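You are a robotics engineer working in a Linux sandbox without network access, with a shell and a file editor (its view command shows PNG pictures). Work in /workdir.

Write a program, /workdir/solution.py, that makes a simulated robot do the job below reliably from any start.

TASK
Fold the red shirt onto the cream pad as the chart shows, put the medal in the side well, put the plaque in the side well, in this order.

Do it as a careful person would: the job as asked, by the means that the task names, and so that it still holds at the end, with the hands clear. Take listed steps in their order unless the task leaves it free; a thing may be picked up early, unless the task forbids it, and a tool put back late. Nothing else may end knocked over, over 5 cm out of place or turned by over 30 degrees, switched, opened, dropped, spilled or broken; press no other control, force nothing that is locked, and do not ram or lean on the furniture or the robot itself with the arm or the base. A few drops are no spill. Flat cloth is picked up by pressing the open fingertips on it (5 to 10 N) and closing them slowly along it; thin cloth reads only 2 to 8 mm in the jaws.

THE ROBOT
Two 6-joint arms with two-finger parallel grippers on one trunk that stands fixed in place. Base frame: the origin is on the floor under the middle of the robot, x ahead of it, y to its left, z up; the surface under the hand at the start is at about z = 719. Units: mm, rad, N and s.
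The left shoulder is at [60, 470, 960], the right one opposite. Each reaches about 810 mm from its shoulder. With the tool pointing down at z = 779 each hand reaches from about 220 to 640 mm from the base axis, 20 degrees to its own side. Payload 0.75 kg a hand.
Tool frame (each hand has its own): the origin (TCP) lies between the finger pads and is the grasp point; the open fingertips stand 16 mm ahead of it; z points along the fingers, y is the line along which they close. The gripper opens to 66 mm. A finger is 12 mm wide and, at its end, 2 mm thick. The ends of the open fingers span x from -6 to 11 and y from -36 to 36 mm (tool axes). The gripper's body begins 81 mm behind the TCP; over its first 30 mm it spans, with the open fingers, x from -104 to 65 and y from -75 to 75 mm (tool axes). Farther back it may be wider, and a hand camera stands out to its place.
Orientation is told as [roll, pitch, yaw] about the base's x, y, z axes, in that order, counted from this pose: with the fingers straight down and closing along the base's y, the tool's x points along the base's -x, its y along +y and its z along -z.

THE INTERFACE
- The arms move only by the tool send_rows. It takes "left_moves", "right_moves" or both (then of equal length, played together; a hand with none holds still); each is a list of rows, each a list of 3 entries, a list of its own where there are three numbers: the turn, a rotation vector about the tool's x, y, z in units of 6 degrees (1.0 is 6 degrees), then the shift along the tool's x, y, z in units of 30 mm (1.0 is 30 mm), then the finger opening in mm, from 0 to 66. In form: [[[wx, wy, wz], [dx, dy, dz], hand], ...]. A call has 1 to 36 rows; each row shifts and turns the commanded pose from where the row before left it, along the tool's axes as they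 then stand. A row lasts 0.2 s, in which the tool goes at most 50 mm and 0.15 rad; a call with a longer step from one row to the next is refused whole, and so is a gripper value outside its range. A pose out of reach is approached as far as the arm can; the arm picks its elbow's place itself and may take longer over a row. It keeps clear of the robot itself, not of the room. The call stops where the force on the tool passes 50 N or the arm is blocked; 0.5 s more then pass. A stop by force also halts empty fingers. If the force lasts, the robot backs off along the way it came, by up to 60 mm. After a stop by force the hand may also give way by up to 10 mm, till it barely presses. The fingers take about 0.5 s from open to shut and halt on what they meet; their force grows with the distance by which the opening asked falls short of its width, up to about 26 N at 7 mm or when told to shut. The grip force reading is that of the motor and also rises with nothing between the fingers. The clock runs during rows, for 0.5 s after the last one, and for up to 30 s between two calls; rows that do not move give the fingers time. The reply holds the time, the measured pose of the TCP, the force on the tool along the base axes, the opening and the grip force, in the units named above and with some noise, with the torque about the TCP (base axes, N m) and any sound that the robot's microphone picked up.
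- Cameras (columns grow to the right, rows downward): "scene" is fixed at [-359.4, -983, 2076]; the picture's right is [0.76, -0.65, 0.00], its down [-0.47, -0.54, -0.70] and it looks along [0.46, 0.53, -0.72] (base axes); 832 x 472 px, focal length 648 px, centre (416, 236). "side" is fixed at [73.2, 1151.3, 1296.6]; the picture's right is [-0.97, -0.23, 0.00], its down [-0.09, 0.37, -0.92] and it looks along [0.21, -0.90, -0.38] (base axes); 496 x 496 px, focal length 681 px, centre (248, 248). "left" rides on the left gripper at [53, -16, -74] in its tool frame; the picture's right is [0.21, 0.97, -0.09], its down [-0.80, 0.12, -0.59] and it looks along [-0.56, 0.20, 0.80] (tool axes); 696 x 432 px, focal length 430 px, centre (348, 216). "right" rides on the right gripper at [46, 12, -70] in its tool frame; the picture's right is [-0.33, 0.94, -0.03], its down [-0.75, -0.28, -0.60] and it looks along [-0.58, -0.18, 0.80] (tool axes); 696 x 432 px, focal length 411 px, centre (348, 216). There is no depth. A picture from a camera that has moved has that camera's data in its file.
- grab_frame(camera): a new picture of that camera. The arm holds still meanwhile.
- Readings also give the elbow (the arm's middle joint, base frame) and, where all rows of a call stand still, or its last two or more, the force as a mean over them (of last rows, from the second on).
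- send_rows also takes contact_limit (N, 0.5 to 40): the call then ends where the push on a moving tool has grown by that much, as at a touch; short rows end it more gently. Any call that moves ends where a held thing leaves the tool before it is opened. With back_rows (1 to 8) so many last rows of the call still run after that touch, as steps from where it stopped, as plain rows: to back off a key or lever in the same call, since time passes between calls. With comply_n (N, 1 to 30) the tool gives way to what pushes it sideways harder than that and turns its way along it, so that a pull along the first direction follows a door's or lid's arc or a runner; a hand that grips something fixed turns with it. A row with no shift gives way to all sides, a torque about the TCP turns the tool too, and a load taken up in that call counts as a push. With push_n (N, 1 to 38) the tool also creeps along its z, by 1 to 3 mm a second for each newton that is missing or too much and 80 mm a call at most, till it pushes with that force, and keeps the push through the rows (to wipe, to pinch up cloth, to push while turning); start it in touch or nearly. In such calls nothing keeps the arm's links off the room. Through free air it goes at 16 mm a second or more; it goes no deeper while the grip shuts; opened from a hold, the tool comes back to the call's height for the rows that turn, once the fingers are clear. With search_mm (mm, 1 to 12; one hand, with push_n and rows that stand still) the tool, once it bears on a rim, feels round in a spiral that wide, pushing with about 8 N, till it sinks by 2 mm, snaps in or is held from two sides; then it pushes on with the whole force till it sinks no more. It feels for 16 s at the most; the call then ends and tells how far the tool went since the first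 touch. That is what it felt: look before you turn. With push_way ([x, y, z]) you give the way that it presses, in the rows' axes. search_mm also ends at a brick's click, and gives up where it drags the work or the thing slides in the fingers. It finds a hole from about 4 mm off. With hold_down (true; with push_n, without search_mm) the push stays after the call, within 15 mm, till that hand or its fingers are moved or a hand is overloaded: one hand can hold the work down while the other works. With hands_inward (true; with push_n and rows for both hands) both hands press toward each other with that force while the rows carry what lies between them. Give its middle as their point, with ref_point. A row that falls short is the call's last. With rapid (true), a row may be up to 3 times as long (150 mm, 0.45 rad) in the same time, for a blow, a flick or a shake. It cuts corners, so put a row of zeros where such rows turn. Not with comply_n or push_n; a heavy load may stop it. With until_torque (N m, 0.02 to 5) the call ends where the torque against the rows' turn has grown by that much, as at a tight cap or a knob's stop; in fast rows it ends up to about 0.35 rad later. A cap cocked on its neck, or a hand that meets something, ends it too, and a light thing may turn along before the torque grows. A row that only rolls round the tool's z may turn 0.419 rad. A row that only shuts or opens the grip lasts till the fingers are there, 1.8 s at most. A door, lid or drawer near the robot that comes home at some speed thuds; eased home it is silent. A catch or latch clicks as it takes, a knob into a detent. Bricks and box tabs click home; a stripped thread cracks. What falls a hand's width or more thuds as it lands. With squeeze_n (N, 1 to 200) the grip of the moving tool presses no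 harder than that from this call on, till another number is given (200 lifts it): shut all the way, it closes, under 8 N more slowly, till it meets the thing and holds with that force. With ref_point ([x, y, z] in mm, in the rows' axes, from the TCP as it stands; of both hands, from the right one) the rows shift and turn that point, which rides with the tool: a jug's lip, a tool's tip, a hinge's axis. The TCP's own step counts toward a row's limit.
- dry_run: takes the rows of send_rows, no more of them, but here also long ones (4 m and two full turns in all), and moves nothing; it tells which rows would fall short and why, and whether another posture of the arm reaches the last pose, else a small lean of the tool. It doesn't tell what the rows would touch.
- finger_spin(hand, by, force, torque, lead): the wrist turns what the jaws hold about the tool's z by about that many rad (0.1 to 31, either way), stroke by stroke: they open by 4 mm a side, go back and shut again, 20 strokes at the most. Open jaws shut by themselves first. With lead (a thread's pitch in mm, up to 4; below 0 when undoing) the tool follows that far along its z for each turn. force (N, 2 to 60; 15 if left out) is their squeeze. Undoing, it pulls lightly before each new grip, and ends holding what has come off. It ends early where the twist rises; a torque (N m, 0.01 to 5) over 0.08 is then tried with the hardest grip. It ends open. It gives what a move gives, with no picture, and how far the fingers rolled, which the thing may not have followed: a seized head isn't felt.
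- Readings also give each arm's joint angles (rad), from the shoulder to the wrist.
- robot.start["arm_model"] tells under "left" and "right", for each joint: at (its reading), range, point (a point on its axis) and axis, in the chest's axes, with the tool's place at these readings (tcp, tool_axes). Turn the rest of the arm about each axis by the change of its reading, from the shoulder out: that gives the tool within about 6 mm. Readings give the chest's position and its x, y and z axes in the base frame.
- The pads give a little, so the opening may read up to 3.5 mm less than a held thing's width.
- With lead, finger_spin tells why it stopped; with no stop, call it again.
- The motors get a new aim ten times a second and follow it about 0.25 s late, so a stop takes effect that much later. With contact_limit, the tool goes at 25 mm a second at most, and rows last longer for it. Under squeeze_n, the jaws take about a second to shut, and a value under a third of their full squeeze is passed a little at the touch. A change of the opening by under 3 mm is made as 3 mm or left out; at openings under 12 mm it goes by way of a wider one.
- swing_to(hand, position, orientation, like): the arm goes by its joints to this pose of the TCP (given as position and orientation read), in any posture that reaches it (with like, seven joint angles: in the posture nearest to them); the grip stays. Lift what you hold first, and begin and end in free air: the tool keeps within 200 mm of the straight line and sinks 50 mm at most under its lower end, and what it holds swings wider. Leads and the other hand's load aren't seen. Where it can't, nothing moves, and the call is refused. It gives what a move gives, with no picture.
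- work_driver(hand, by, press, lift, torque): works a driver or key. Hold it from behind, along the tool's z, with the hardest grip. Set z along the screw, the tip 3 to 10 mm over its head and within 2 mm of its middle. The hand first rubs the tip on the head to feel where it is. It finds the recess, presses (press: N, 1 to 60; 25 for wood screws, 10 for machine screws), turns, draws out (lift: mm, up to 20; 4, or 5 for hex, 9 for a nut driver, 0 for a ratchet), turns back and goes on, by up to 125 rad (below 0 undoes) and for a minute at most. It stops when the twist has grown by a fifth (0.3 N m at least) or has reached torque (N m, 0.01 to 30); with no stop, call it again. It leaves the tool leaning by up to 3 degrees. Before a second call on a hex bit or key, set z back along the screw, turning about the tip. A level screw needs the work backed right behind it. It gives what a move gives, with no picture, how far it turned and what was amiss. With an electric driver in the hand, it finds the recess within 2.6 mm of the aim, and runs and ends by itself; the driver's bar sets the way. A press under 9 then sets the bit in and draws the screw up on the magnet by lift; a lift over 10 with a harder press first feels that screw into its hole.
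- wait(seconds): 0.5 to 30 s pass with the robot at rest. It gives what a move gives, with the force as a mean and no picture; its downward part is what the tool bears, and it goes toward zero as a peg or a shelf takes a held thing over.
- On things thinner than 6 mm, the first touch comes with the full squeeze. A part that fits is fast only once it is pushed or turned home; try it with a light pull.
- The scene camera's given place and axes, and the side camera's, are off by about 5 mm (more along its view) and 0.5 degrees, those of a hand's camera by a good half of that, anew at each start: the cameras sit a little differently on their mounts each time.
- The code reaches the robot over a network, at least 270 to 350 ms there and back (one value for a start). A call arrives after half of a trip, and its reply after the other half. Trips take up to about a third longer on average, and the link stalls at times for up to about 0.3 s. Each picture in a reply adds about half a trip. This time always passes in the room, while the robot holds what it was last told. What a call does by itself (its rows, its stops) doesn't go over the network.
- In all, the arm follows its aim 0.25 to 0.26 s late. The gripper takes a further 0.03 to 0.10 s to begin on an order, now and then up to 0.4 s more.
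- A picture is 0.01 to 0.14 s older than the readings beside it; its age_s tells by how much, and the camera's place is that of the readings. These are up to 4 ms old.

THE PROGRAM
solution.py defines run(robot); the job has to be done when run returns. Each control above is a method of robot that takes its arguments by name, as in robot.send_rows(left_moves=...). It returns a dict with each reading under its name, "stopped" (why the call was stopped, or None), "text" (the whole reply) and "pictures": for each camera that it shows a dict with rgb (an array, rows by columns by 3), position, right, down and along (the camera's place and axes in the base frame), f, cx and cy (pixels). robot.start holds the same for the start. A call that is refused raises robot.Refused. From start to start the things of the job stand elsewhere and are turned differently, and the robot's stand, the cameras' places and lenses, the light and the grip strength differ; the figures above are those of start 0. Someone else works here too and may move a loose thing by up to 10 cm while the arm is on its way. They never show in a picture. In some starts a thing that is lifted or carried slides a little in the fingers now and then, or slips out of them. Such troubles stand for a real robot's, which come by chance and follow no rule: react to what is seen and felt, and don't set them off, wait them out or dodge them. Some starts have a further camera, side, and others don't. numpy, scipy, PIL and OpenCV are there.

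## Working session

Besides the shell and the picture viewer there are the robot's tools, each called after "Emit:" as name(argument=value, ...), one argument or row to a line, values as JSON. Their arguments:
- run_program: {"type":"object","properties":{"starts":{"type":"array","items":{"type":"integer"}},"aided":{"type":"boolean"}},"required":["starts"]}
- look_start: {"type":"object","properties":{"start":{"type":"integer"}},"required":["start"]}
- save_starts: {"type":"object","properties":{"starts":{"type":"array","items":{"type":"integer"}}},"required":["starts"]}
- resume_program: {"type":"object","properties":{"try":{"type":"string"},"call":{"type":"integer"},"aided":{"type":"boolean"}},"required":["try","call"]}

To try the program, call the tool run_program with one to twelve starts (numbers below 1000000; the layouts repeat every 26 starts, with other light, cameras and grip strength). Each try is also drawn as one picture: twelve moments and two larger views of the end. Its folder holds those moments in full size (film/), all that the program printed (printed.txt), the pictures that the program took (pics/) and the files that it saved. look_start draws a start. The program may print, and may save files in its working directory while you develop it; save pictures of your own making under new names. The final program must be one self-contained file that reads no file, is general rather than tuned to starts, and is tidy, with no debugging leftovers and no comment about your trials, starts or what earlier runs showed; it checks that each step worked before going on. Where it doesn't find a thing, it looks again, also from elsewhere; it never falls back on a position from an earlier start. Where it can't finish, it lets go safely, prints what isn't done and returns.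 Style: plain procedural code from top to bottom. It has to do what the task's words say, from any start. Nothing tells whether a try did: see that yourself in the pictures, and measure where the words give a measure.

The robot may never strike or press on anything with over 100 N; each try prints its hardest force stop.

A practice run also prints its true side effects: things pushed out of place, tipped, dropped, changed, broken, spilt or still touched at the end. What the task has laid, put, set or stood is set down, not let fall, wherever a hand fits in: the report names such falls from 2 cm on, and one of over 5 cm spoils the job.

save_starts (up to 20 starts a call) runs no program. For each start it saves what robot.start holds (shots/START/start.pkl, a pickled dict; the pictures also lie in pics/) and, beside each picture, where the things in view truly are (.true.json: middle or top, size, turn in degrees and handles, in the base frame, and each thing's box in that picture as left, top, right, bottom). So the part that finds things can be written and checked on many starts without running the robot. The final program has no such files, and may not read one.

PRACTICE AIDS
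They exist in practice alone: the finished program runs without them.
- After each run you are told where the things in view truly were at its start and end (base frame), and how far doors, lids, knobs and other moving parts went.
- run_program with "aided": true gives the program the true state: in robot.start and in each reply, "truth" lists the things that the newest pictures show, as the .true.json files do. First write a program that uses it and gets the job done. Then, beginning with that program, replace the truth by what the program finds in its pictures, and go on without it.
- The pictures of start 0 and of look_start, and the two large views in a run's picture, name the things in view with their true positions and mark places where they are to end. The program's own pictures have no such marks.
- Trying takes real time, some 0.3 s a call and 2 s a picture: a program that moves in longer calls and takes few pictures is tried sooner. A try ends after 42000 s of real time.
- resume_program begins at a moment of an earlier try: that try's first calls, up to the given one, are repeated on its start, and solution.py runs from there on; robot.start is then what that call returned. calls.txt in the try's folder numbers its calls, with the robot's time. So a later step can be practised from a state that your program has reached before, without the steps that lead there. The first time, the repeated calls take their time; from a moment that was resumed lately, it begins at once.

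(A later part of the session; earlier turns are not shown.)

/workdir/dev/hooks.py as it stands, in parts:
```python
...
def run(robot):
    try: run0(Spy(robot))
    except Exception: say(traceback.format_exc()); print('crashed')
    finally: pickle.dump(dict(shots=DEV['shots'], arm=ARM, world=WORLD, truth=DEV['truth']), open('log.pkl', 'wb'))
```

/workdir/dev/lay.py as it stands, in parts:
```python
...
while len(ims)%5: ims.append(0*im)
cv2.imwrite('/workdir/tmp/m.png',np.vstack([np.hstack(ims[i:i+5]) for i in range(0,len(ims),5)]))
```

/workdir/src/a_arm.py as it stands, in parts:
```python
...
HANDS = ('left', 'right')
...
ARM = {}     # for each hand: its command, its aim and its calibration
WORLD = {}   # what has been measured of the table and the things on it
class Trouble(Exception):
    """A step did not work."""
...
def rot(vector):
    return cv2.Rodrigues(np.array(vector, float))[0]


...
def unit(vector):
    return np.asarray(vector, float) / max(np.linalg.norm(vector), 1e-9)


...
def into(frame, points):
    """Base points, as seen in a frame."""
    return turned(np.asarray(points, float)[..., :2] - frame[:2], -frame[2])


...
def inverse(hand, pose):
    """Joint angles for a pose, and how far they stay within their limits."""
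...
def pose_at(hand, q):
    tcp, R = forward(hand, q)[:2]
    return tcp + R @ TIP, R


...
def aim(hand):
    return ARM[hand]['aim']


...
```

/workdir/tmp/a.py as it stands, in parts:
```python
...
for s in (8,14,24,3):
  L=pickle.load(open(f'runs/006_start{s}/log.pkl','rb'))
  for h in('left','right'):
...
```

Emit:
run_program(
  starts=[0,1,2,3,5,7,10,17,20,22,24,25],
  aided=true,
)

```text
start 0: the program ran to its end; ended at 27 s after 21 calls; force stops 0; side effects: none; picture: runs/039_start0/film.png
truly, at the start (base frame, mm): red shirt middle [338.0, -97.0, 741.0], its own corners (two of the hem, then the upper outer ends) [[286.0, -117.0, 722.0], [342.0, -92.0, 721.0], [366.0, -161.0, 720.0], [302.0, 21.0, 721.0]], the middle of its top edge [386.0, -65.0, 721.0], 22% lying open; medal middle [260.0, -348.0, 728.0], turned -116.0 degrees; side well top [426.0, 289.0, 725.0], turned -94.0 degrees; plaque middle [420.0, -305.0, 728.0], turned 114.0 degrees; shadow box middle [434.0, 399.0, 735.0], turned -94.0 degrees; folding chart middle [847.0, -248.0, 852.0], turned -98.0 degrees
truly, at the end (base frame, mm): red shirt middle [338.0, -97.0, 741.0], its own corners (two of the hem, then the upper outer ends) [[286.0, -117.0, 722.0], [342.0, -92.0, 721.0], [366.0, -161.0, 720.0], [302.0, 21.0, 721.0]], the middle of its top edge [386.0, -65.0, 721.0], 22% lying open; medal middle [260.0, -348.0, 728.0], turned -116.0 degrees; side well top [426.0, 289.0, 725.0], turned -94.0 degrees; plaque middle [420.0, -305.0, 728.0], turned 114.0 degrees; shadow box middle [434.0, 399.0, 735.0], turned -94.0 degrees; pad middle [437.0, 442.0, 733.0]; folding chart middle [847.0, -248.0, 852.0], turned -98.0 degrees; large picture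 frame middle [717.0, 412.0, 726.0], turned 85.0 degrees; grey frame glass middle [717.0, 412.0, 726.0], turned 85.0 degrees; spotted backing board middle [717.0, 412.0, 723.0], turned 85.0 degrees; picture frame middle [909.0, 108.0, 839.0], turned -107.0 degrees; white frame pane middle [913.0, 106.0, 836.0], turned -107.0 degrees; white frame backing board middle [915.0, 106.0, 836.0], turned -107.0 degrees
truly, parts that move: spray bottle trigger turns from 0 (shut) to 20 (open) degrees: -0 at the start, -0 to -0 on the way, -0 at the end; white frame strut turns from 0 (shut) to 38 (open) degrees: 38.4 at the start, 38.4 to 38.4 on the way, 38.4 at the end

start 1: the program ran to its end; ended at 29 s after 21 calls; force stops 0; side effects: none; picture: runs/039_start1/film.png
truly, at the start (base frame, mm): red shirt middle [354.0, -26.0, 742.0], its own corners (two of the hem, then the upper outer ends) [[301.0, -45.0, 723.0], [358.0, -21.0, 722.0], [380.0, -91.0, 721.0], [321.0, 92.0, 721.0]], the middle of its top edge [403.0, 4.0, 722.0], 22% lying open; medal middle [426.0, -229.0, 730.0], turned -90.0 degrees; side well top [427.0, 333.0, 726.0], turned -92.0 degrees; plaque middle [267.0, -283.0, 729.0], turned 63.0 degrees
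truly, at the end (base frame, mm): red shirt middle [354.0, -26.0, 742.0], its own corners (two of the hem, then the upper outer ends) [[301.0, -45.0, 723.0], [358.0, -21.0, 722.0], [380.0, -91.0, 721.0], [321.0, 92.0, 721.0]], the middle of its top edge [403.0, 4.0, 722.0], 22% lying open; medal middle [426.0, -229.0, 730.0], turned -90.0 degrees; plaque middle [267.0, -283.0, 729.0], turned 63.0 degrees; shadow box middle [430.0, 443.0, 736.0], turned -92.0 degrees; pad middle [431.0, 486.0, 734.0]; folding chart middle [884.0, -181.0, 853.0], turned -95.0 degrees; large picture frame middle [718.0, 471.0, 727.0], turned 87.0 degrees; grey frame glass middle [718.0, 471.0, 726.0], turned 87.0 degrees; spotted backing board middle [718.0, 471.0, 724.0], turned 87.0 degrees
truly, parts that move: white frame strut turns from 0 (shut) to 38 (open) degrees: 38.4 at the start, 38.4 to 38.4 on the way, 38.4 at the end

start 2: the program ran to its end; ended at 29 s after 21 calls; force stops 0; side effects: none; picture: runs/039_start2/film.png
truly, at the start (base frame, mm): red shirt middle [407.0, -23.0, 748.0], its own corners (two of the hem, then the upper outer ends) [[352.0, -31.0, 729.0], [412.0, -19.0, 728.0], [421.0, -92.0, 727.0], [397.0, 99.0, 727.0]], the middle of its top edge [461.0, -2.0, 728.0], 22% lying open; medal middle [433.0, -235.0, 735.0], turned -121.0 degrees; side well top [485.0, 293.0, 732.0], turned -101.0 degrees; plaque middle [283.0, -255.0, 734.0], turned 167.0 degrees; shadow box middle [506.0, 402.0, 742.0], turned -101.0 degrees
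truly, at the end (base frame, mm): red shirt middle [407.0, -23.0, 748.0], its own corners (two of the hem, then the upper outer ends) [[352.0, -31.0, 729.0], [412.0, -19.0, 728.0], [421.0, -92.0, 727.0], [397.0, 99.0, 727.0]], the middle of its top edge [461.0, -2.0, 728.0], 22% lying open; medal middle [433.0, -235.0, 735.0], turned -121.0 degrees; side well top [485.0, 293.0, 732.0], turned -101.0 degrees; plaque middle [283.0, -255.0, 734.0], turned 167.0 degrees; shadow box middle [506.0, 402.0, 742.0], turned -101.0 degrees; pad middle [514.0, 444.0, 740.0]; folding chart middle [864.0, -259.0, 859.0], turned -102.0 degrees
truly, parts that move: spray bottle trigger turns from 0 (shut) to 20 (open) degrees: -0 at the start, -0 to -0 on the way, -0 at the end; white frame strut turns from 0 (shut) to 38 (open) degrees: 38.4 at the start, 38.4 to 38.4 on the way, 38.4 at the end

start 3: the program ran to its end; ended at 29 s after 21 calls; force stops 0; side effects: none; picture: runs/039_start3/film.png
truly, at the start (base frame, mm): red shirt middle [361.0, -196.0, 749.0], its own corners (two of the hem, then the upper outer ends) [[306.0, -208.0, 730.0], [366.0, -191.0, 729.0], [379.0, -263.0, 729.0], [342.0, -74.0, 729.0]], the middle of its top edge [413.0, -171.0, 729.0], 22% lying open; medal middle [348.0, -421.0, 736.0], turned -106.0 degrees; side well top [385.0, 168.0, 733.0], turned -92.0 degrees; plaque middle [464.0, -389.0, 736.0], turned -51.0 degrees; shadow box middle [389.0, 278.0, 743.0], turned -92.0 degrees; pad middle [391.0, 321.0, 741.0]
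truly, at the end (base frame, mm): red shirt middle [361.0, -196.0, 749.0], its own corners (two of the hem, then the upper outer ends) [[306.0, -208.0, 730.0], [366.0, -191.0, 729.0], [379.0, -263.0, 729.0], [342.0, -74.0, 729.0]], the middle of its top edge [413.0, -171.0, 729.0], 22% lying open; medal middle [348.0, -421.0, 736.0], turned -106.0 degrees; side well top [385.0, 168.0, 733.0], turned -92.0 degrees; plaque middle [464.0, -389.0, 736.0], turned -51.0 degrees; shadow box middle [389.0, 278.0, 743.0], turned -92.0 degrees; pad middle [391.0, 321.0, 741.0]; large picture frame middle [673.0, 390.0, 735.0], turned 94.0 degrees; grey frame glass middle [673.0, 390.0, 734.0], turned 94.0 degrees; spotted backing board middle [673.0, 390.0, 732.0], turned 94.0 degrees; folding chart middle [908.0, -273.0, 860.0], turned -90.0 degrees
truly, parts that move: white frame strut turns from 0 (shut) to 38 (open) degrees: 38.4 at the start, 38.4 to 38.4 on the way, 38.4 at the end

start 5: the program ran to its end; ended at 30 s after 21 calls; force stops 0; side effects: none; picture: runs/039_start5/film.png
truly, at the start (base frame, mm): red shirt middle [400.0, 58.0, 735.0], its own corners (two of the hem, then the upper outer ends) [[347.0, 41.0, 716.0], [405.0, 63.0, 715.0], [425.0, -7.0, 714.0], [370.0, 177.0, 715.0]], the middle of its top edge [450.0, 87.0, 715.0], 22% lying open; medal middle [268.0, -232.0, 723.0], turned -74.0 degrees; side well top [491.0, 334.0, 719.0], turned -103.0 degrees; plaque middle [396.0, -284.0, 722.0], turned -86.0 degrees
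truly, at the end (base frame, mm): red shirt middle [400.0, 58.0, 735.0], its own corners (two of the hem, then the upper outer ends) [[347.0, 41.0, 716.0], [405.0, 63.0, 715.0], [425.0, -7.0, 714.0], [370.0, 177.0, 715.0]], the middle of its top edge [450.0, 87.0, 715.0], 22% lying open; medal middle [268.0, -232.0, 723.0], turned -74.0 degrees; side well top [491.0, 334.0, 719.0], turned -103.0 degrees; plaque middle [396.0, -284.0, 722.0], turned -86.0 degrees; shadow box middle [516.0, 441.0, 729.0], turned -103.0 degrees; pad middle [526.0, 483.0, 727.0]; folding chart middle [859.0, -251.0, 846.0], turned -104.0 degrees
truly, parts that move: spray bottle trigger turns from 0 (shut) to 20 (open) degrees: -0 at the start, -0 to -0 on the way, -0 at the end; white frame strut turns from 0 (shut) to 38 (open) degrees: 38.4 at the start, 38.4 to 38.4 on the way, 38.4 at the end

start 7: the program ran to its end; ended at 29 s after 21 calls; force stops 0; side effects: none; picture: runs/039_start7/film.png
truly, at the start (base frame, mm): red shirt middle [350.0, 160.0, 738.0], its own corners (two of the hem, then the upper outer ends) [[295.0, 149.0, 719.0], [355.0, 165.0, 717.0], [367.0, 92.0, 717.0], [334.0, 282.0, 717.0]], the middle of its top edge [403.0, 183.0, 718.0], 22% lying open; medal middle [244.0, -200.0, 726.0], turned -119.0 degrees; side well top [393.0, 459.0, 722.0], turned -99.0 degrees; plaque middle [400.0, -154.0, 725.0], turned 161.0 degrees; shadow box middle [411.0, 568.0, 732.0], turned -99.0 degrees; pad middle [418.0, 611.0, 730.0]
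truly, at the end (base frame, mm): red shirt middle [350.0, 160.0, 738.0], its own corners (two of the hem, then the upper outer ends) [[295.0, 149.0, 719.0], [355.0, 165.0, 717.0], [367.0, 92.0, 717.0], [334.0, 282.0, 717.0]], the middle of its top edge [403.0, 183.0, 718.0], 22% lying open; medal middle [244.0, -200.0, 726.0], turned -119.0 degrees; side well top [393.0, 459.0, 722.0], turned -99.0 degrees; plaque middle [400.0, -154.0, 725.0], turned 161.0 degrees; folding chart middle [831.0, -150.0, 848.0], turned -98.0 degrees; shadow box middle [411.0, 568.0, 732.0], turned -99.0 degrees
truly, parts that move: white frame strut turns from 0 (shut) to 38 (open) degrees: 38.4 at the start, 38.4 to 38.4 on the way, 38.4 at the end

start 10: the program ran to its end; ended at 29 s after 21 calls; force stops 0; side effects: none; picture: runs/039_start10/film.png
truly, at the start (base frame, mm): red shirt middle [467.0, 54.0, 734.0], its own corners (two of the hem, then the upper outer ends) [[420.0, 24.0, 715.0], [470.0, 60.0, 714.0], [507.0, -3.0, 713.0], [408.0, 162.0, 714.0]], the middle of its top edge [507.0, 94.0, 714.0], 22% lying open; medal middle [409.0, -233.0, 723.0], turned -64.0 degrees; side well top [412.0, 411.0, 718.0], turned -70.0 degrees; plaque middle [588.0, -181.0, 721.0], turned 99.0 degrees; shadow box middle [374.0, 514.0, 728.0], turned -70.0 degrees; pad middle [359.0, 555.0, 726.0]
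truly, at the end (base frame, mm): red shirt middle [467.0, 54.0, 734.0], its own corners (two of the hem, then the upper outer ends) [[420.0, 24.0, 715.0], [470.0, 60.0, 714.0], [507.0, -3.0, 713.0], [408.0, 162.0, 714.0]], the middle of its top edge [507.0, 94.0, 714.0], 22% lying open; medal middle [409.0, -233.0, 723.0], turned -64.0 degrees; side well top [412.0, 411.0, 718.0], turned -70.0 degrees; plaque middle [588.0, -181.0, 721.0], turned 99.0 degrees; shadow box middle [374.0, 514.0, 728.0], turned -70.0 degrees; pad middle [359.0, 555.0, 726.0]; folding chart middle [953.0, 0.0, 845.0], turned -81.0 degrees

start 17: the program ran to its end; ended at 29 s after 21 calls; force stops 0; side effects: none; picture: runs/039_start17/film.png
truly, at the start (base frame, mm): red shirt middle [491.0, 34.0, 747.0], its own corners (two of the hem, then the upper outer ends) [[458.0, -11.0, 728.0], [492.0, 41.0, 727.0], [550.0, -4.0, 726.0], [397.0, 113.0, 727.0]], the middle of its top edge [514.0, 87.0, 727.0], 22% lying open; medal middle [444.0, -271.0, 736.0], turned -47.0 degrees; side well top [402.0, 383.0, 731.0], turned -73.0 degrees; plaque middle [649.0, -212.0, 734.0], turned 84.0 degrees
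truly, at the end (base frame, mm): red shirt middle [491.0, 34.0, 747.0], its own corners (two of the hem, then the upper outer ends) [[458.0, -11.0, 728.0], [492.0, 41.0, 727.0], [550.0, -4.0, 726.0], [397.0, 113.0, 727.0]], the middle of its top edge [514.0, 87.0, 727.0], 22% lying open; medal middle [444.0, -271.0, 736.0], turned -47.0 degrees; plaque middle [649.0, -212.0, 734.0], turned 84.0 degrees; shadow box middle [370.0, 489.0, 741.0], turned -73.0 degrees; pad middle [358.0, 530.0, 739.0]

start 20: the program ran to its end; ended at 31 s after 21 calls; force stops 0; side effects: none; picture: runs/039_start20/film.png
truly, at the start (base frame, mm): red shirt middle [392.0, -164.0, 735.0], its own corners (two of the hem, then the upper outer ends) [[336.0, -162.0, 716.0], [398.0, -161.0, 715.0], [392.0, -234.0, 714.0], [406.0, -42.0, 715.0]], the middle of its top edge [449.0, -155.0, 715.0], 22% lying open; medal middle [351.0, -366.0, 722.0], turned -94.0 degrees; side well top [519.0, 235.0, 719.0], turned -101.0 degrees; plaque middle [482.0, -394.0, 721.0], turned 78.0 degrees
truly, at the end (base frame, mm): red shirt middle [392.0, -164.0, 735.0], its own corners (two of the hem, then the upper outer ends) [[336.0, -162.0, 716.0], [398.0, -161.0, 715.0], [392.0, -234.0, 714.0], [406.0, -42.0, 715.0]], the middle of its top edge [449.0, -155.0, 715.0], 22% lying open; medal middle [351.0, -366.0, 722.0], turned -94.0 degrees; side well top [519.0, 235.0, 719.0], turned -101.0 degrees; plaque middle [482.0, -394.0, 721.0], turned 78.0 degrees; shadow box middle [540.0, 344.0, 729.0], turned -101.0 degrees; pad middle [548.0, 386.0, 727.0]; large picture frame middle [824.0, 319.0, 720.0], turned 79.0 degrees; grey frame glass middle [824.0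, 319.0, 720.0], turned 79.0 degrees; spotted backing board middle [824.0, 319.0, 718.0], turned 79.0 degrees
truly, parts that move: spray bottle trigger turns from 0 (shut) to 20 (open) degrees: -0 at the start, -0 to -0 on the way, -0 at the end

start 22: the program ran to its end; ended at 29 s after 21 calls; force stops 0; side effects: none; picture: runs/039_start22/film.png
truly, at the start (base frame, mm): red shirt middle [394.0, -115.0, 747.0], its own corners (two of the hem, then the upper outer ends) [[340.0, -129.0, 728.0], [399.0, -110.0, 727.0], [415.0, -181.0, 727.0], [371.0, 6.0, 727.0]], the middle of its top edge [446.0, -88.0, 727.0], 22% lying open; medal middle [222.0, -353.0, 735.0], turned -83.0 degrees; side well top [433.0, 174.0, 731.0], turned -95.0 degrees; plaque middle [333.0, -424.0, 735.0], turned 118.0 degrees; shadow box middle [442.0, 284.0, 741.0], turned -95.0 degrees
truly, at the end (base frame, mm): red shirt middle [394.0, -115.0, 747.0], its own corners (two of the hem, then the upper outer ends) [[340.0, -129.0, 728.0], [399.0, -110.0, 727.0], [415.0, -181.0, 727.0], [371.0, 6.0, 727.0]], the middle of its top edge [446.0, -88.0, 727.0], 22% lying open; medal middle [222.0, -353.0, 735.0], turned -83.0 degrees; side well top [433.0, 174.0, 731.0], turned -95.0 degrees; plaque middle [333.0, -424.0, 735.0], turned 118.0 degrees; shadow box middle [442.0, 284.0, 741.0], turned -95.0 degrees; pad middle [446.0, 327.0, 739.0]; folding chart middle [830.0, -293.0, 858.0], turned -100.0 degrees; large picture frame middle [736.0, 370.0, 733.0], turned 83.0 degrees; grey frame glass middle [736.0, 370.0, 732.0], turned 83.0 degrees; spotted backing board middle [736.0, 370.0, 730.0], turned 83.0 degrees; picture frame middle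 [911.0, 44.0, 846.0], turned -110.0 degrees; white frame pane middle [915.0, 43.0, 843.0], turned -110.0 degrees; white frame backing board middle [917.0, 42.0, 843.0], turned -110.0 degrees
truly, parts that move: white frame strut turns from 0 (shut) to 38 (open) degrees: 38.4 at the start, 38.4 to 38.4 on the way, 38.4 at the end

start 24: the program ran to its end; ended at 28 s after 21 calls; force stops 0; side effects: none; picture: runs/039_start24/film.png
truly, at the start (base frame, mm): red shirt middle [517.0, 45.0, 735.0], its own corners (two of the hem, then the upper outer ends) [[466.0, 22.0, 716.0], [521.0, 51.0, 715.0], [549.0, -17.0, 715.0], [473.0, 160.0, 715.0]], the middle of its top edge [563.0, 80.0, 715.0], 22% lying open; medal middle [389.0, -242.0, 722.0], turned -114.0 degrees; side well top [562.0, 307.0, 719.0], turned -93.0 degrees; plaque middle [538.0, -277.0, 722.0], turned -96.0 degrees
truly, at the end (base frame, mm): red shirt middle [517.0, 45.0, 735.0], its own corners (two of the hem, then the upper outer ends) [[466.0, 22.0, 716.0], [521.0, 51.0, 715.0], [549.0, -17.0, 715.0], [473.0, 160.0, 715.0]], the middle of its top edge [563.0, 80.0, 715.0], 22% lying open; medal middle [389.0, -242.0, 722.0], turned -114.0 degrees; side well top [562.0, 307.0, 719.0], turned -93.0 degrees; plaque middle [538.0, -277.0, 722.0], turned -96.0 degrees; shadow box middle [568.0, 417.0, 729.0], turned -93.0 degrees; pad middle [570.0, 460.0, 727.0]

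start 25: the program ran to its end; ended at 30 s after 21 calls; force stops 0; side effects: none; picture: runs/039_start25/film.png
truly, at the start (base frame, mm): red shirt middle [360.0, -56.0, 742.0], its own corners (two of the hem, then the upper outer ends) [[312.0, -83.0, 723.0], [364.0, -50.0, 721.0], [398.0, -115.0, 721.0], [308.0, 55.0, 721.0]], the middle of its top edge [403.0, -17.0, 722.0], 22% lying open; medal middle [331.0, -306.0, 730.0], turned -104.0 degrees; side well top [437.0, 274.0, 726.0], turned -108.0 degrees; plaque middle [408.0, -311.0, 729.0], turned 161.0 degrees
truly, at the end (base frame, mm): red shirt middle [360.0, -56.0, 742.0], its own corners (two of the hem, then the upper outer ends) [[312.0, -83.0, 723.0], [364.0, -50.0, 721.0], [398.0, -115.0, 721.0], [308.0, 55.0, 721.0]], the middle of its top edge [403.0, -17.0, 722.0], 22% lying open; medal middle [331.0, -306.0, 730.0], turned -104.0 degrees; side well top [437.0, 274.0, 726.0], turned -108.0 degrees; plaque middle [408.0, -311.0, 729.0], turned 161.0 degrees; shadow box middle [471.0, 379.0, 736.0], turned -108.0 degrees; pad middle [484.0, 420.0, 734.0]; folding chart middle [862.0, -272.0, 852.0], turned -100.0 degrees; large picture frame middle [774.0, 423.0, 727.0], turned 81.0 degrees; grey frame glass middle [774.0, 423.0, 726.0], turned 81.0 degrees; spotted backing board middle [774.0, 423.0, 724.0], turned 81.0 degrees
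truly, parts that move: white frame strut turns from 0 (shut) to 38 (open) degrees: 38.4 at the start, 38.4 to 38.4 on the way, 38.4 at the end
```

```bash
cd /workdir; grep -v shot runs/039_start3/out.txt | cut -c1-200; cat > dev/load.py <<'EOF'
import glob, pickle, sys, time, json
for f in sorted(glob.glob('/workdir/src/*.py')): exec(compile(open(f).read(), f, 'exec'))
np.set_printoptions(precision=1, suppress=True, linewidth=200)
def load(run):
    L = pickle.load(open(run + '/log.pkl', 'rb'))
    for s in L['shots']: s['rgb'] = cv2.imdecode(s['rgb'], 1)
    ARM.clear(); ARM.update(L['arm']); WORLD.clear(); WORLD.update(L['world']); L['start'] = int(run.split('start')[-1])
    return L
def runs(pat): return sorted(sum([glob.glob(f'/workdir/runs/{p}' + ('' if 'start' in p else '_*')) for p in pat.split(',')], []), key=lambda r: (r.split('_start')[0], int(r.split('start')[-1])))
def label(im, t): cv2.putText(im, str(t), (4, 16), 0, 0.55, (0, 255, 255), 2, cv2.LINE_AA); return im
def montage(ims, c, name='/workdir/tmp/m.png'):
    ims = list(ims)
    while len(ims) % c: ims.append(0 * ims[0])
    cv2.imwrite(name, np.vstack([np.hstack(ims[i:i + c]) for i in range(0, len(ims), c)])[:, :, ::-1])
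EOF
cat > tmp/t.py <<'EOF'
exec(open('/workdir/dev/load.py').read())
ims=[]
for r in('039_start3','039_start24'):
    for s in load(runs(r)[0])['shots']: ims.append(label(cv2.resize(s['rgb'],None,fx=.38,fy=.38,interpolation=cv2.INTER_AREA),s['hand'][0]))
montage(ims[0::2]+ims[1::2],7)
EOF
python3 tmp/t.py
```

```text
#1 t3 r2 survey/swing | l [430 440 417] e[ 0.2 -0.1  0.8] F[ 2 -1  2] w66.0 | r [ 373 -419  422] e[-1.   2.8  2.5] F[ 0  0 -1] w66.0 
#4 t9 r6 survey/swing | l [428 289 412] e[ 0.9 -0.8 -4.2] F[-3  2 -2] w66.0 | r [394 -69 419] e[-1.2  2.1 -0. ] F[-2 -4 -2] w66.0 
#7 t14 r11 survey/swing | l [431  64 413] e[ 1.3  1.2 -3.4] F[-3  4 -3] w66.0 | r [ 412 -283  418] e[ 0.7  0.9 -1. ] F[3 1 2] w66.0 
#10 t18 r14 survey/swing | l [401  61 147] e[ 1.4  1.1 -3.3] F[0 0 1] w66.0 | r [ 556 -282  130] e[-4.  -2.2 -0.1] F[0 0 1] w66.0 
#13 t21 r17 survey/swing | l [601 123 130] e[ 1.4  2.9 -0.5] F[-6  3  0] w66.0 | r [ 379 -201  150] e[-0.9 -1.  -0.3] F[2 2 0] w66.0 
#16 t24 r20 survey/swing | l [539  37 127] e[-1.2 -2.7 -3. ] F[-5  5  0] w66.0 | r [ 495 -335  105] e[-4.6 -5.  -4.8] F[-3 -1  1] w66.0 
#19 t27 r23 survey/swing | l [441 171 148] e[ 1.2  1.1 -2.3] F[ 3 -2  0] w66.0 | r [516 -89 150] e[-3.8  1.2  0.2] F[-4 -3  0] w66.0 
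```

View /workdir/tmp/m.png

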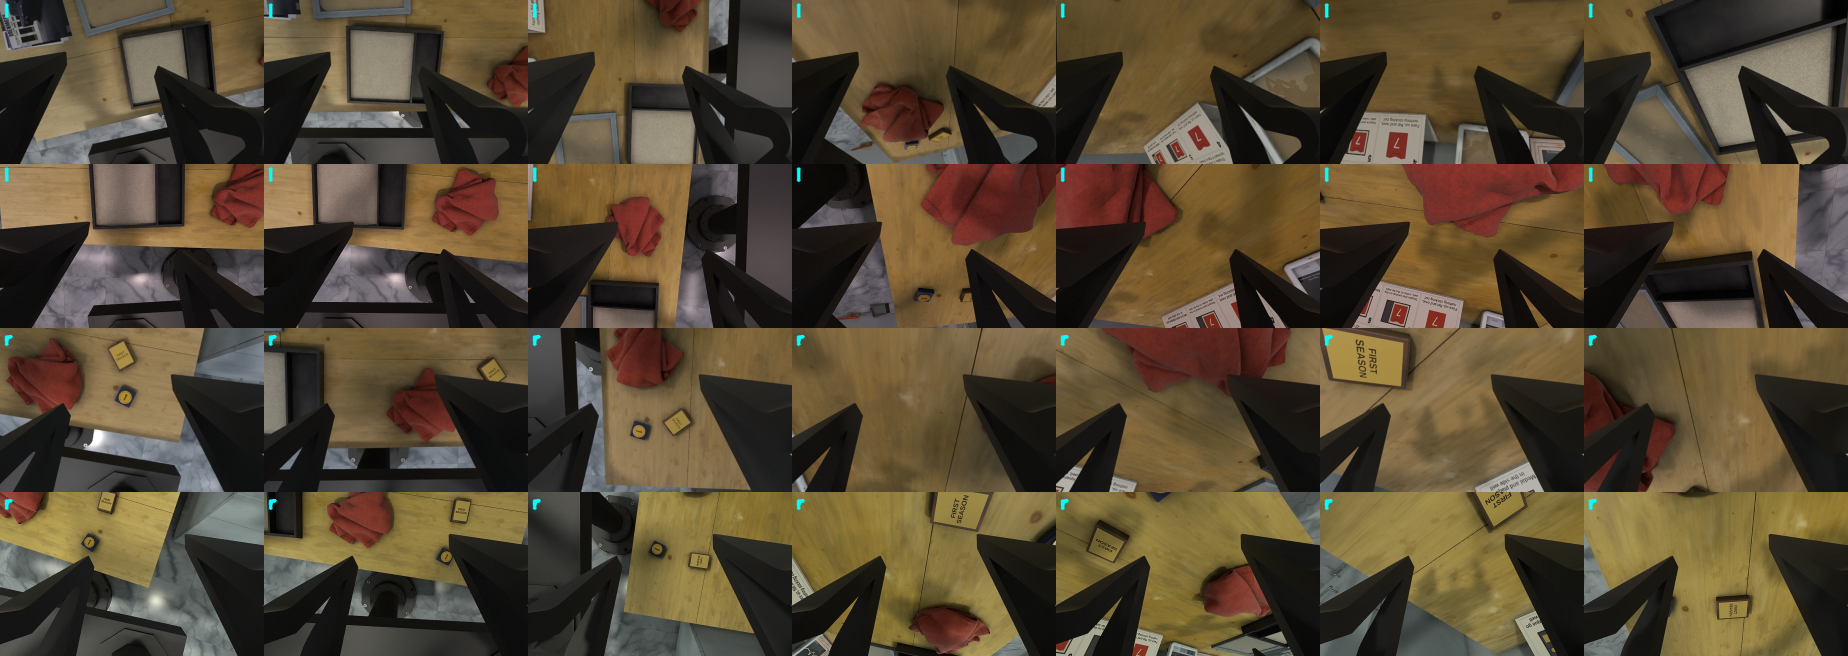

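```bash
cd /workdir && cat > src/c_cal.py <<'EOF'


def camera_of(shot, error=None):
    """Place and axes of the camera that took a shot, corrected by the calibration."""
    hand = shot['hand']
    error = ARM[hand]['error'] if error is None else error
    point, R = pose_at(hand, shot['q'] + error[:6])
    offset, axes = ARM[hand]['mount']
    return point + R @ (offset + error[9:]), R @ rot(error[6:9]) @ axes


def to_pixels(shot, points, camera=None):
    place, axes = camera or camera_of(shot)
    seen = (points - place) @ axes
    return seen[..., :2] / np.maximum(seen[..., 2:], 1e-3) * shot['f'] + [shot['cx'] - 0.5, shot['cy'] - 0.5]


def to_plane(shot, pixels, z, camera=None):
    place, axes = camera or camera_of(shot)
    rays = np.c_[(pixels - [shot['cx'] - 0.5, shot['cy'] - 0.5]) / shot['f'], np.ones(len(pixels))] @ axes.T
    return place[:2] + rays[:, :2] * (z - place[2]) / np.minimum(rays[:, 2:], -1e-3)


def grid(low, high, step=1.0):
    return np.stack(np.meshgrid(np.arange(low[0], high[0], step), np.arange(low[1], high[1], step), indexing='ij'), -1)


def from_above(shot, image, places, height=0.0):
    """An image of a shot, laid out over a grid of places at a height over the table."""
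    points = np.concatenate([places, np.full(places.shape[:-1] + (1,), WORLD['z'] + height)], -1)
    return cv2.remap(image, np.clip(to_pixels(shot, points), -9, 9999).astype(np.float32), None, cv2.INTER_LINEAR)


def colours(shot):
    """Redness, blueness and brightness of every pixel."""
    red, green, blue = cv2.split(cv2.GaussianBlur(shot['rgb'].astype(np.float32), (0, 0), 0.9) + 4)
    return np.log(red / green), np.log(blue / green), np.maximum(np.maximum(red, green), blue)


def disc(size):
    return cv2.getStructuringElement(cv2.MORPH_ELLIPSE, (size, size))


def opened(mask, size):
    return cv2.morphologyEx(mask.astype(np.uint8), cv2.MORPH_OPEN, disc(size)) > 0


def grown(mask, size):
    return cv2.dilate(mask.astype(np.uint8), disc(size)) > 0


def blobs(mask, least=1):
    """The connected parts of a mask, the largest first."""
    _, labels, stats, _ = cv2.connectedComponentsWithStats(mask.astype(np.uint8))
    return [labels == k for k in np.argsort(-stats[:, 4]) if k and stats[k, 4] >= least]
EOF
cat > tmp/t.py <<'EOF'
exec(open('/workdir/dev/load.py').read())
np.set_printoptions(precision=2)
ims=[]
for r in runs('039'):
    L=load(r); T=L['truth']; WORLD['z']=T['medal']['foot_top_z'][0]
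    for h in HANDS:
        S=[s for s in L['shots'] if s['hand']==h]; out=[]
        C=[np.dstack(colours(s)) for s in S]
        for name,c,w,z in(('wood',np.array(T['red shirt']['centre'][:2])+[170,0],40,0),('shirt',T['red shirt']['centre'],40,30),('pad',T['pad']['centre'],60,16)):
            P=grid(np.array(c[:2])-w,np.array(c[:2])+w,4)
            v=np.concatenate([from_above(s,k,P,z).reshape(-1,3) for s,k in zip(S[:3],C)]); v=v[v[:,2]>60]
            out.append(np.median(v,0) if len(v) else np.zeros(3))
        f=np.median(np.array([k[380:430,:60] if h=='left' else k[380:430,-60:] for k in C]).reshape(-1,3),0)
        print(L['start'],h[0],*['%5.2f %5.2f %3d |'%tuple(o) for o in out+[f]])
        warm=np.max([k[...,0]-k[...,1] for k in C],0); v=np.max([k[...,2] for k in C],0)
        ims.append(cv2.resize(np.dstack([np.clip(warm*255,0,255),v.clip(0,255),v.clip(0,255)]).astype(np.uint8),None,fx=.42,fy=.42))
montage(ims,6)
EOF
python3 tmp/t.py
```

```text
0 l  0.14 -0.72 103 |  0.96  0.00 100 |  0.07 -0.09 107 |  0.00 -0.03  15 |
0 r -0.02 -0.70 101 |  0.81 -0.11 113 |  0.00  0.00   0 | -0.12  0.06  93 |
1 l  0.20 -0.39 102 |  0.83 -0.10 123 |  0.03 -0.10 116 |  0.04 -0.07  26 |
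1 r  0.24 -0.39 109 |  0.82 -0.19 134 |  0.00  0.00   0 |  0.04  0.02  20 |
2 l  0.27 -0.51 106 |  0.92  0.22 115 |  0.11  0.03 148 |  0.09  0.07  23 |
2 r  0.14 -0.57 107 |  0.80  0.13 119 | -0.03 -0.05 109 | -0.09  0.05  21 |
3 l  0.20 -0.46  89 |  0.72 -0.27 119 |  0.06 -0.14 155 |  0.02 -0.08  18 |
3 r  0.18 -0.44 110 |  0.84 -0.23  98 |  0.03 -0.09 135 | -0.02 -0.01  20 |
5 l  0.22 -0.83 136 |  0.97 -0.06 142 |  0.09 -0.14 138 |  0.04 -0.05  20 |
5 r  0.25 -0.80 165 |  1.02 -0.16 156 |  0.00  0.00   0 |  0.10 -0.00  23 |
7 l  0.35 -0.40 150 |  1.04  0.02 138 |  0.15 -0.01 156 |  0.11  0.06 133 |
7 r  0.22 -0.38 143 |  0.71  0.01  87 |  0.00  0.00   0 | -0.03  0.01 107 |
10 l  0.11 -0.89 137 |  0.75 -0.21 102 | -0.00 -0.07 126 | -0.06  0.02  16 |
10 r  0.66 -0.07  92 |  0.88 -0.07 112 |  0.00  0.00   0 | -0.11  0.02 105 |
17 l  0.29 -0.48 142 |  0.98  0.04 143 |  0.13 -0.01 178 |  0.05  0.08 128 |
17 r  0.13 -0.53  85 |  0.80 -0.16 139 |  0.00  0.00   0 | -0.05  0.05  26 |
20 l  0.30 -0.42 104 |  0.89  0.02  97 |  0.06  0.04 131 |  0.04  0.12  21 |
20 r  0.27 -0.43  99 |  0.86  0.03 103 |  0.01 -0.06 111 | -0.00 -0.00  19 |
22 l  0.05 -0.53 104 |  0.77 -0.21 101 | -0.02 -0.05 126 | -0.07  0.08  18 |
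22 r  0.14 -0.54 116 |  0.90 -0.14 115 |  0.03 -0.06 146 | -0.02  0.05  15 |
24 l  0.28 -0.72 127 |  0.91 -0.16 126 |  0.14 -0.09 134 |  0.09 -0.07  15 |
24 r  0.00  0.00   0 |  0.78 -0.25 127 |  0.00  0.00   0 | -0.02 -0.08  17 |
25 l  0.26 -0.26 120 |  0.94  0.00 112 |  0.12 -0.02 120 |  0.09  0.04  23 |
25 r  0.19 -0.28 136 |  0.85 -0.13 146 |  0.03  0.09  63 | -0.00  0.03  29 |
```

View /workdir/tmp/m.png

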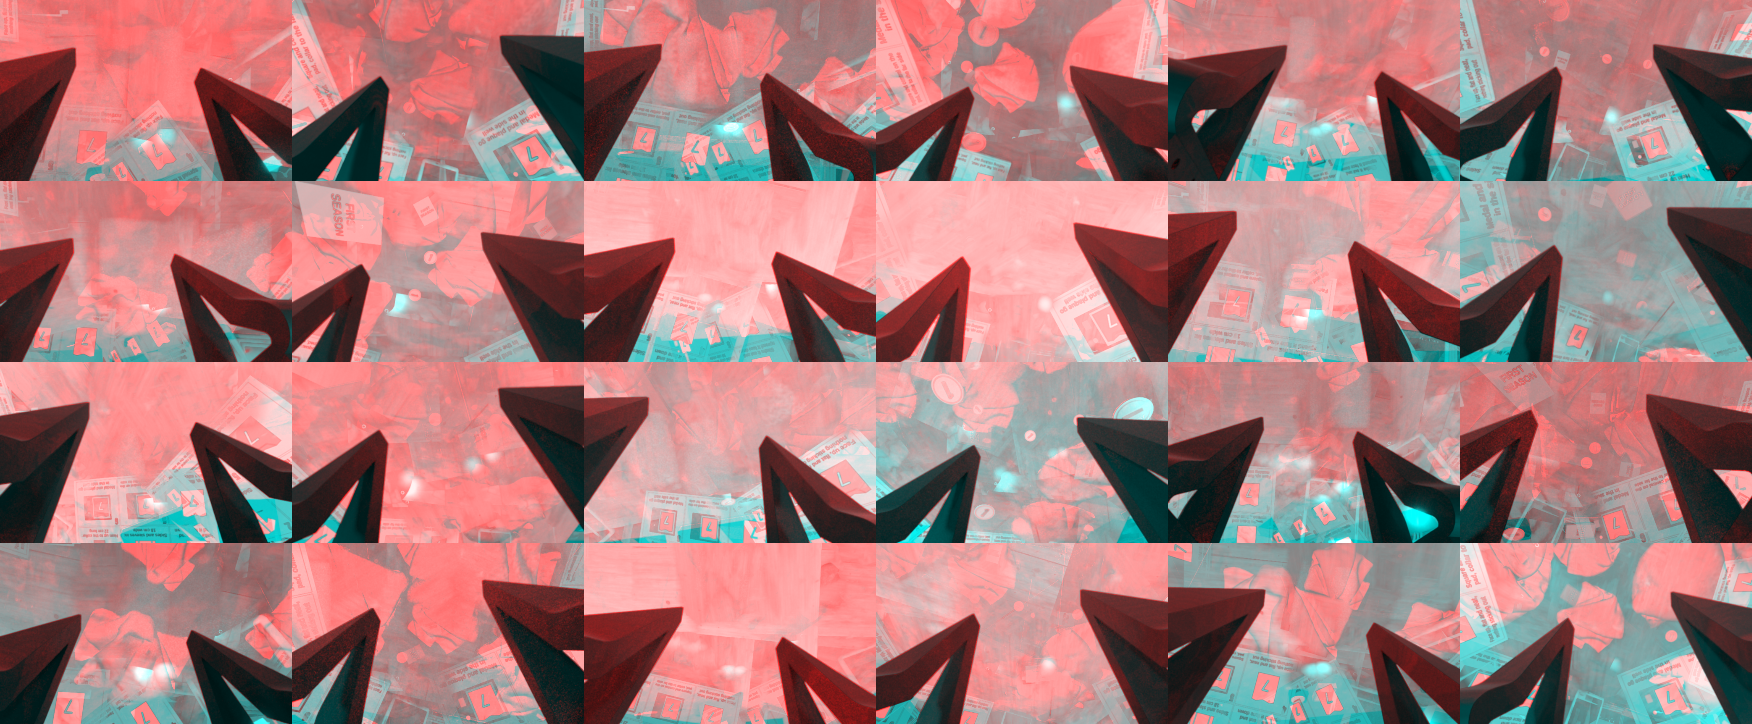

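```bash
cd /workdir && python3 - <<'EOF'
s=open('src/c_cal.py').read()
s=s.replace('''    """Redness, blueness and brightness of every pixel."""
    red, green, blue = cv2.split(cv2.GaussianBlur(shot['rgb'].astype(np.float32), (0, 0), 0.9) + 4)
    return np.log(red / green), np.log(blue / green), np.maximum(np.maximum(red, green), blue)
''','''    """Redness, blueness and brightness of every pixel."""
    balanced = (shot['rgb'] / ARM[shot['hand']]['cast']).astype(np.float32)
    red, green, blue = cv2.split(cv2.GaussianBlur(balanced, (0, 0), 0.9) + 4)
    return np.log(red / green), np.log(blue / green), np.maximum(np.maximum(red, green), blue)


def is_cloth(shot):
    redness, blueness, brightness = colours(shot)
    return (redness > 0.42) & (redness + 0.4 * blueness > 0.36) & (brightness > 16)


def is_wood(shot):
    redness, blueness, brightness = colours(shot)
    return (redness + 0.4 * blueness < 0.3) & (blueness < -0.18) & (redness - blueness > 0.28) & (brightness > 35)


def is_pale(shot):
    redness, blueness, brightness = colours(shot)
    return (abs(redness - blueness - 0.1) < 0.2) & (redness < 0.2) & (brightness > 62)
''')
s+='''

# ---------------------------------------------------------------- calibration

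FINGER_CORNERS = np.array([[5.0, -33.0, 0.0], [5.0, 33.0, 0.0]])   # of the open fingers, from the fingertip point
ERROR_SIZES = np.r_[np.radians([0.8, 0.8, 0.8, 3, 3, 3, 0.3, 0.3, 0.3]), 3, 3, 3]   # joints, camera turn, camera place


def study_fingers(hand, shots):
    """Note what the open fingers hide and the colour cast on their grey; return their corners in the picture."""
    pictures = [cv2.GaussianBlur(shot['rgb'], (0, 0), 0.9) for shot in shots]
    brightest = np.max(pictures, axis=(0, 3))
    fingers = opened(brightest < 0.5 * (np.percentile(brightest, 12) + np.percentile(brightest, 50)), 3)
    grey = np.mean(pictures, axis=0)[~grown(~fingers, 11)].mean(axis=0)
    ARM[hand].update(cast=grey / grey[1], clear=~grown(fingers, 7))
    pixels = np.argwhere(fingers)[:, ::-1]
    expected = to_pixels(shots[0], FINGER_CORNERS, ARM[hand]['mount'])
    corners = []
    for corner, other in (expected, expected[::-1]):
        near = pixels[np.linalg.norm(pixels - corner, axis=1) < 60]
        if not len(near):
            raise Trouble(f'the {hand} fingers are not seen')
        corners.append(near[np.argmax(near @ ([0, -1] + 0.5 * unit(other - corner)))])
    return np.array(corners, float)


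def wood_features(shot, places, allowed):
    """Pixels, places and descriptors of marks in the wood of the table."""
    scale = np.clip(shot['f'] / (shot['position'][2] - WORLD['z']), 1, 2)
    grey = from_above(shot, cv2.GaussianBlur(cv2.cvtColor(shot['rgb'], cv2.COLOR_RGB2GRAY), (0, 0), 0.7 * scale), places)
    wood = ~opened(~is_wood(shot), 5) & ARM[shot['hand']]['clear']
    wood = sum(blobs(from_above(shot, wood.astype(np.uint8), places) & allowed, 6000), np.zeros_like(grey))
    room = cv2.distanceTransform(wood, cv2.DIST_L2, 3)
    sift = cv2.SIFT_create(contrastThreshold=0.005)
    marks = {mark.pt: mark for mark in sift.detect(grey, wood) if room[int(mark.pt[1]), int(mark.pt[0])] > 2.5 * mark.size}
    marks = sorted(marks.values(), key=lambda mark: -mark.response)[:900]
    if len(marks) < 10:
        return None
    for mark in marks:
        mark.angle = 0
    marks, descriptors = sift.compute(grey, marks)
    spots = np.array([mark.pt[::-1] for mark in marks]) + places[0, 0]
    return to_pixels(shot, np.c_[spots, np.full(len(spots), WORLD['z'])]), spots, descriptors


def match_features(first, second):
    """Pixels of the same marks in two shots."""
    (pixels_a, spots_a, a), (pixels_b, spots_b, b) = first, second
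    unlike = (a ** 2).sum(1)[:, None] + (b ** 2).sum(1) - 2 * a @ b.T
    unlike[np.linalg.norm(spots_a[:, None] - spots_b, axis=2) > 110] = 1e9
    partner, least = unlike.argmin(1), np.partition(unlike, 1, axis=1)
    sure = (least[:, 0] < 0.7 * least[:, 1]) & (least[:, 0] < 270 ** 2) & (unlike.argmin(0)[partner] == np.arange(len(a)))
    if sure.sum() < 9:
        return None
    agree = cv2.findHomography(spots_a[sure], spots_b[partner[sure]], cv2.RANSAC, 1.5)[1].ravel() > 0
    return (pixels_a[sure][agree][:50], pixels_b[partner[sure]][agree][:50]) if agree.sum() >= 9 else None


def calibrate(shots, corners):
    """Fit joint offsets, camera mounts and table height so that all shots agree on the marks in the wood."""
    places = grid((120, -680), (880, 480))
    beside_box = into(WORLD['pad'], places)[..., 1] < -225
    features = [wood_features(shot, places, beside_box) for shot in shots]
    matches = {(i, j): match_features(features[i], features[j])
               for i, j in itertools.combinations(range(len(shots)), 2) if features[i] and features[j]}
    matches = {pair: pixels for pair, pixels in matches.items() if pixels}
    if len(matches) < 15:
        raise Trouble('too few marks were found on the table')

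    def errors(values):
        return dict(zip(HANDS, values[:24].reshape(2, 12) * ERROR_SIZES))

    def misfit(values, softness):
        error, z = errors(values), WORLD['z'] + 8 * values[24]
        cameras = [camera_of(shot, error[shot['hand']]) for shot in shots]
        gaps = np.concatenate([to_plane(shots[i], a, z, cameras[i]) - to_plane(shots[j], b, z, cameras[j])
                               for (i, j), (a, b) in matches.items()]).ravel()
        parts = [0.7 * gaps / (1 + (gaps / softness) ** 2) ** 0.35, values]
        for hand, shot in zip(HANDS, shots):
            offset, axes = ARM[hand]['mount']
            mount = offset + error[hand][9:], rot(error[hand][6:9]) @ axes
            parts.append((to_pixels(shot, FINGER_CORNERS, mount) - corners[hand]).ravel() / 1.5)
        return np.concatenate(parts)

    values = np.zeros(25)
    for softness in (10.0, 1.0):
        values = least_squares(misfit, values, args=(softness,), max_nfev=25, xtol=1e-4).x
    for hand, error in errors(values).items():
        read = inverse(hand, aim(hand))[0] - ARM[hand]['error'][:6]
        ARM[hand].update(error=error, aim=(*pose_at(hand, read + error[:6]), aim(hand)[2]))
    WORLD['z'] += 8 * values[24]
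    values[24] = 0; return matches, misfit(values, 1.0)  #DEV
'''
open('src/c_cal.py','w').write(s)
EOF
cat > tmp/t.py <<'EOF'
exec(open('/workdir/dev/load.py').read())
P=[]
for r in runs('039'):
    L=load(r)
    for h in HANDS:
        S=[s for s in L['shots'] if s['hand']==h]; c=study_fingers(h,S); o,A=ARM[h]['mount']; s=S[0]
        d=np.c_[(c-[s['cx']-.5,s['cy']-.5])/s['f'],[1,1]]@A.T; P.append((o+d*(-o[2]/d[:,2:]))[:,:2].ravel())
P=np.array(P); np.set_printoptions(precision=2)
for k in(0,1): print(P[k::2].mean(0),P[k::2].std(0),np.std(P[k::2,0]-P[k::2,2]),np.std(P[k::2,1]-P[k::2,3]))
print(P[:,0]-P[:,2])
EOF
python3 tmp/t.py
```

```text
[  6.09 -34.87   5.79  33.17] [2.42 1.95 2.47 1.63] 0.2649688632065602 2.18066470691412
[  5.96 -31.64   6.23  34.1 ] [1.56 1.72 1.61 1.65] 0.19017654900768605 2.239321693715633
[ 0.09 -0.21  0.23 -0.57  0.28 -0.2   0.62 -0.5   0.24  0.1   0.33 -0.2   0.6  -0.12  0.73 -0.26  0.34 -0.4   0.16 -0.56  0.26 -0.14 -0.33 -0.19]
```

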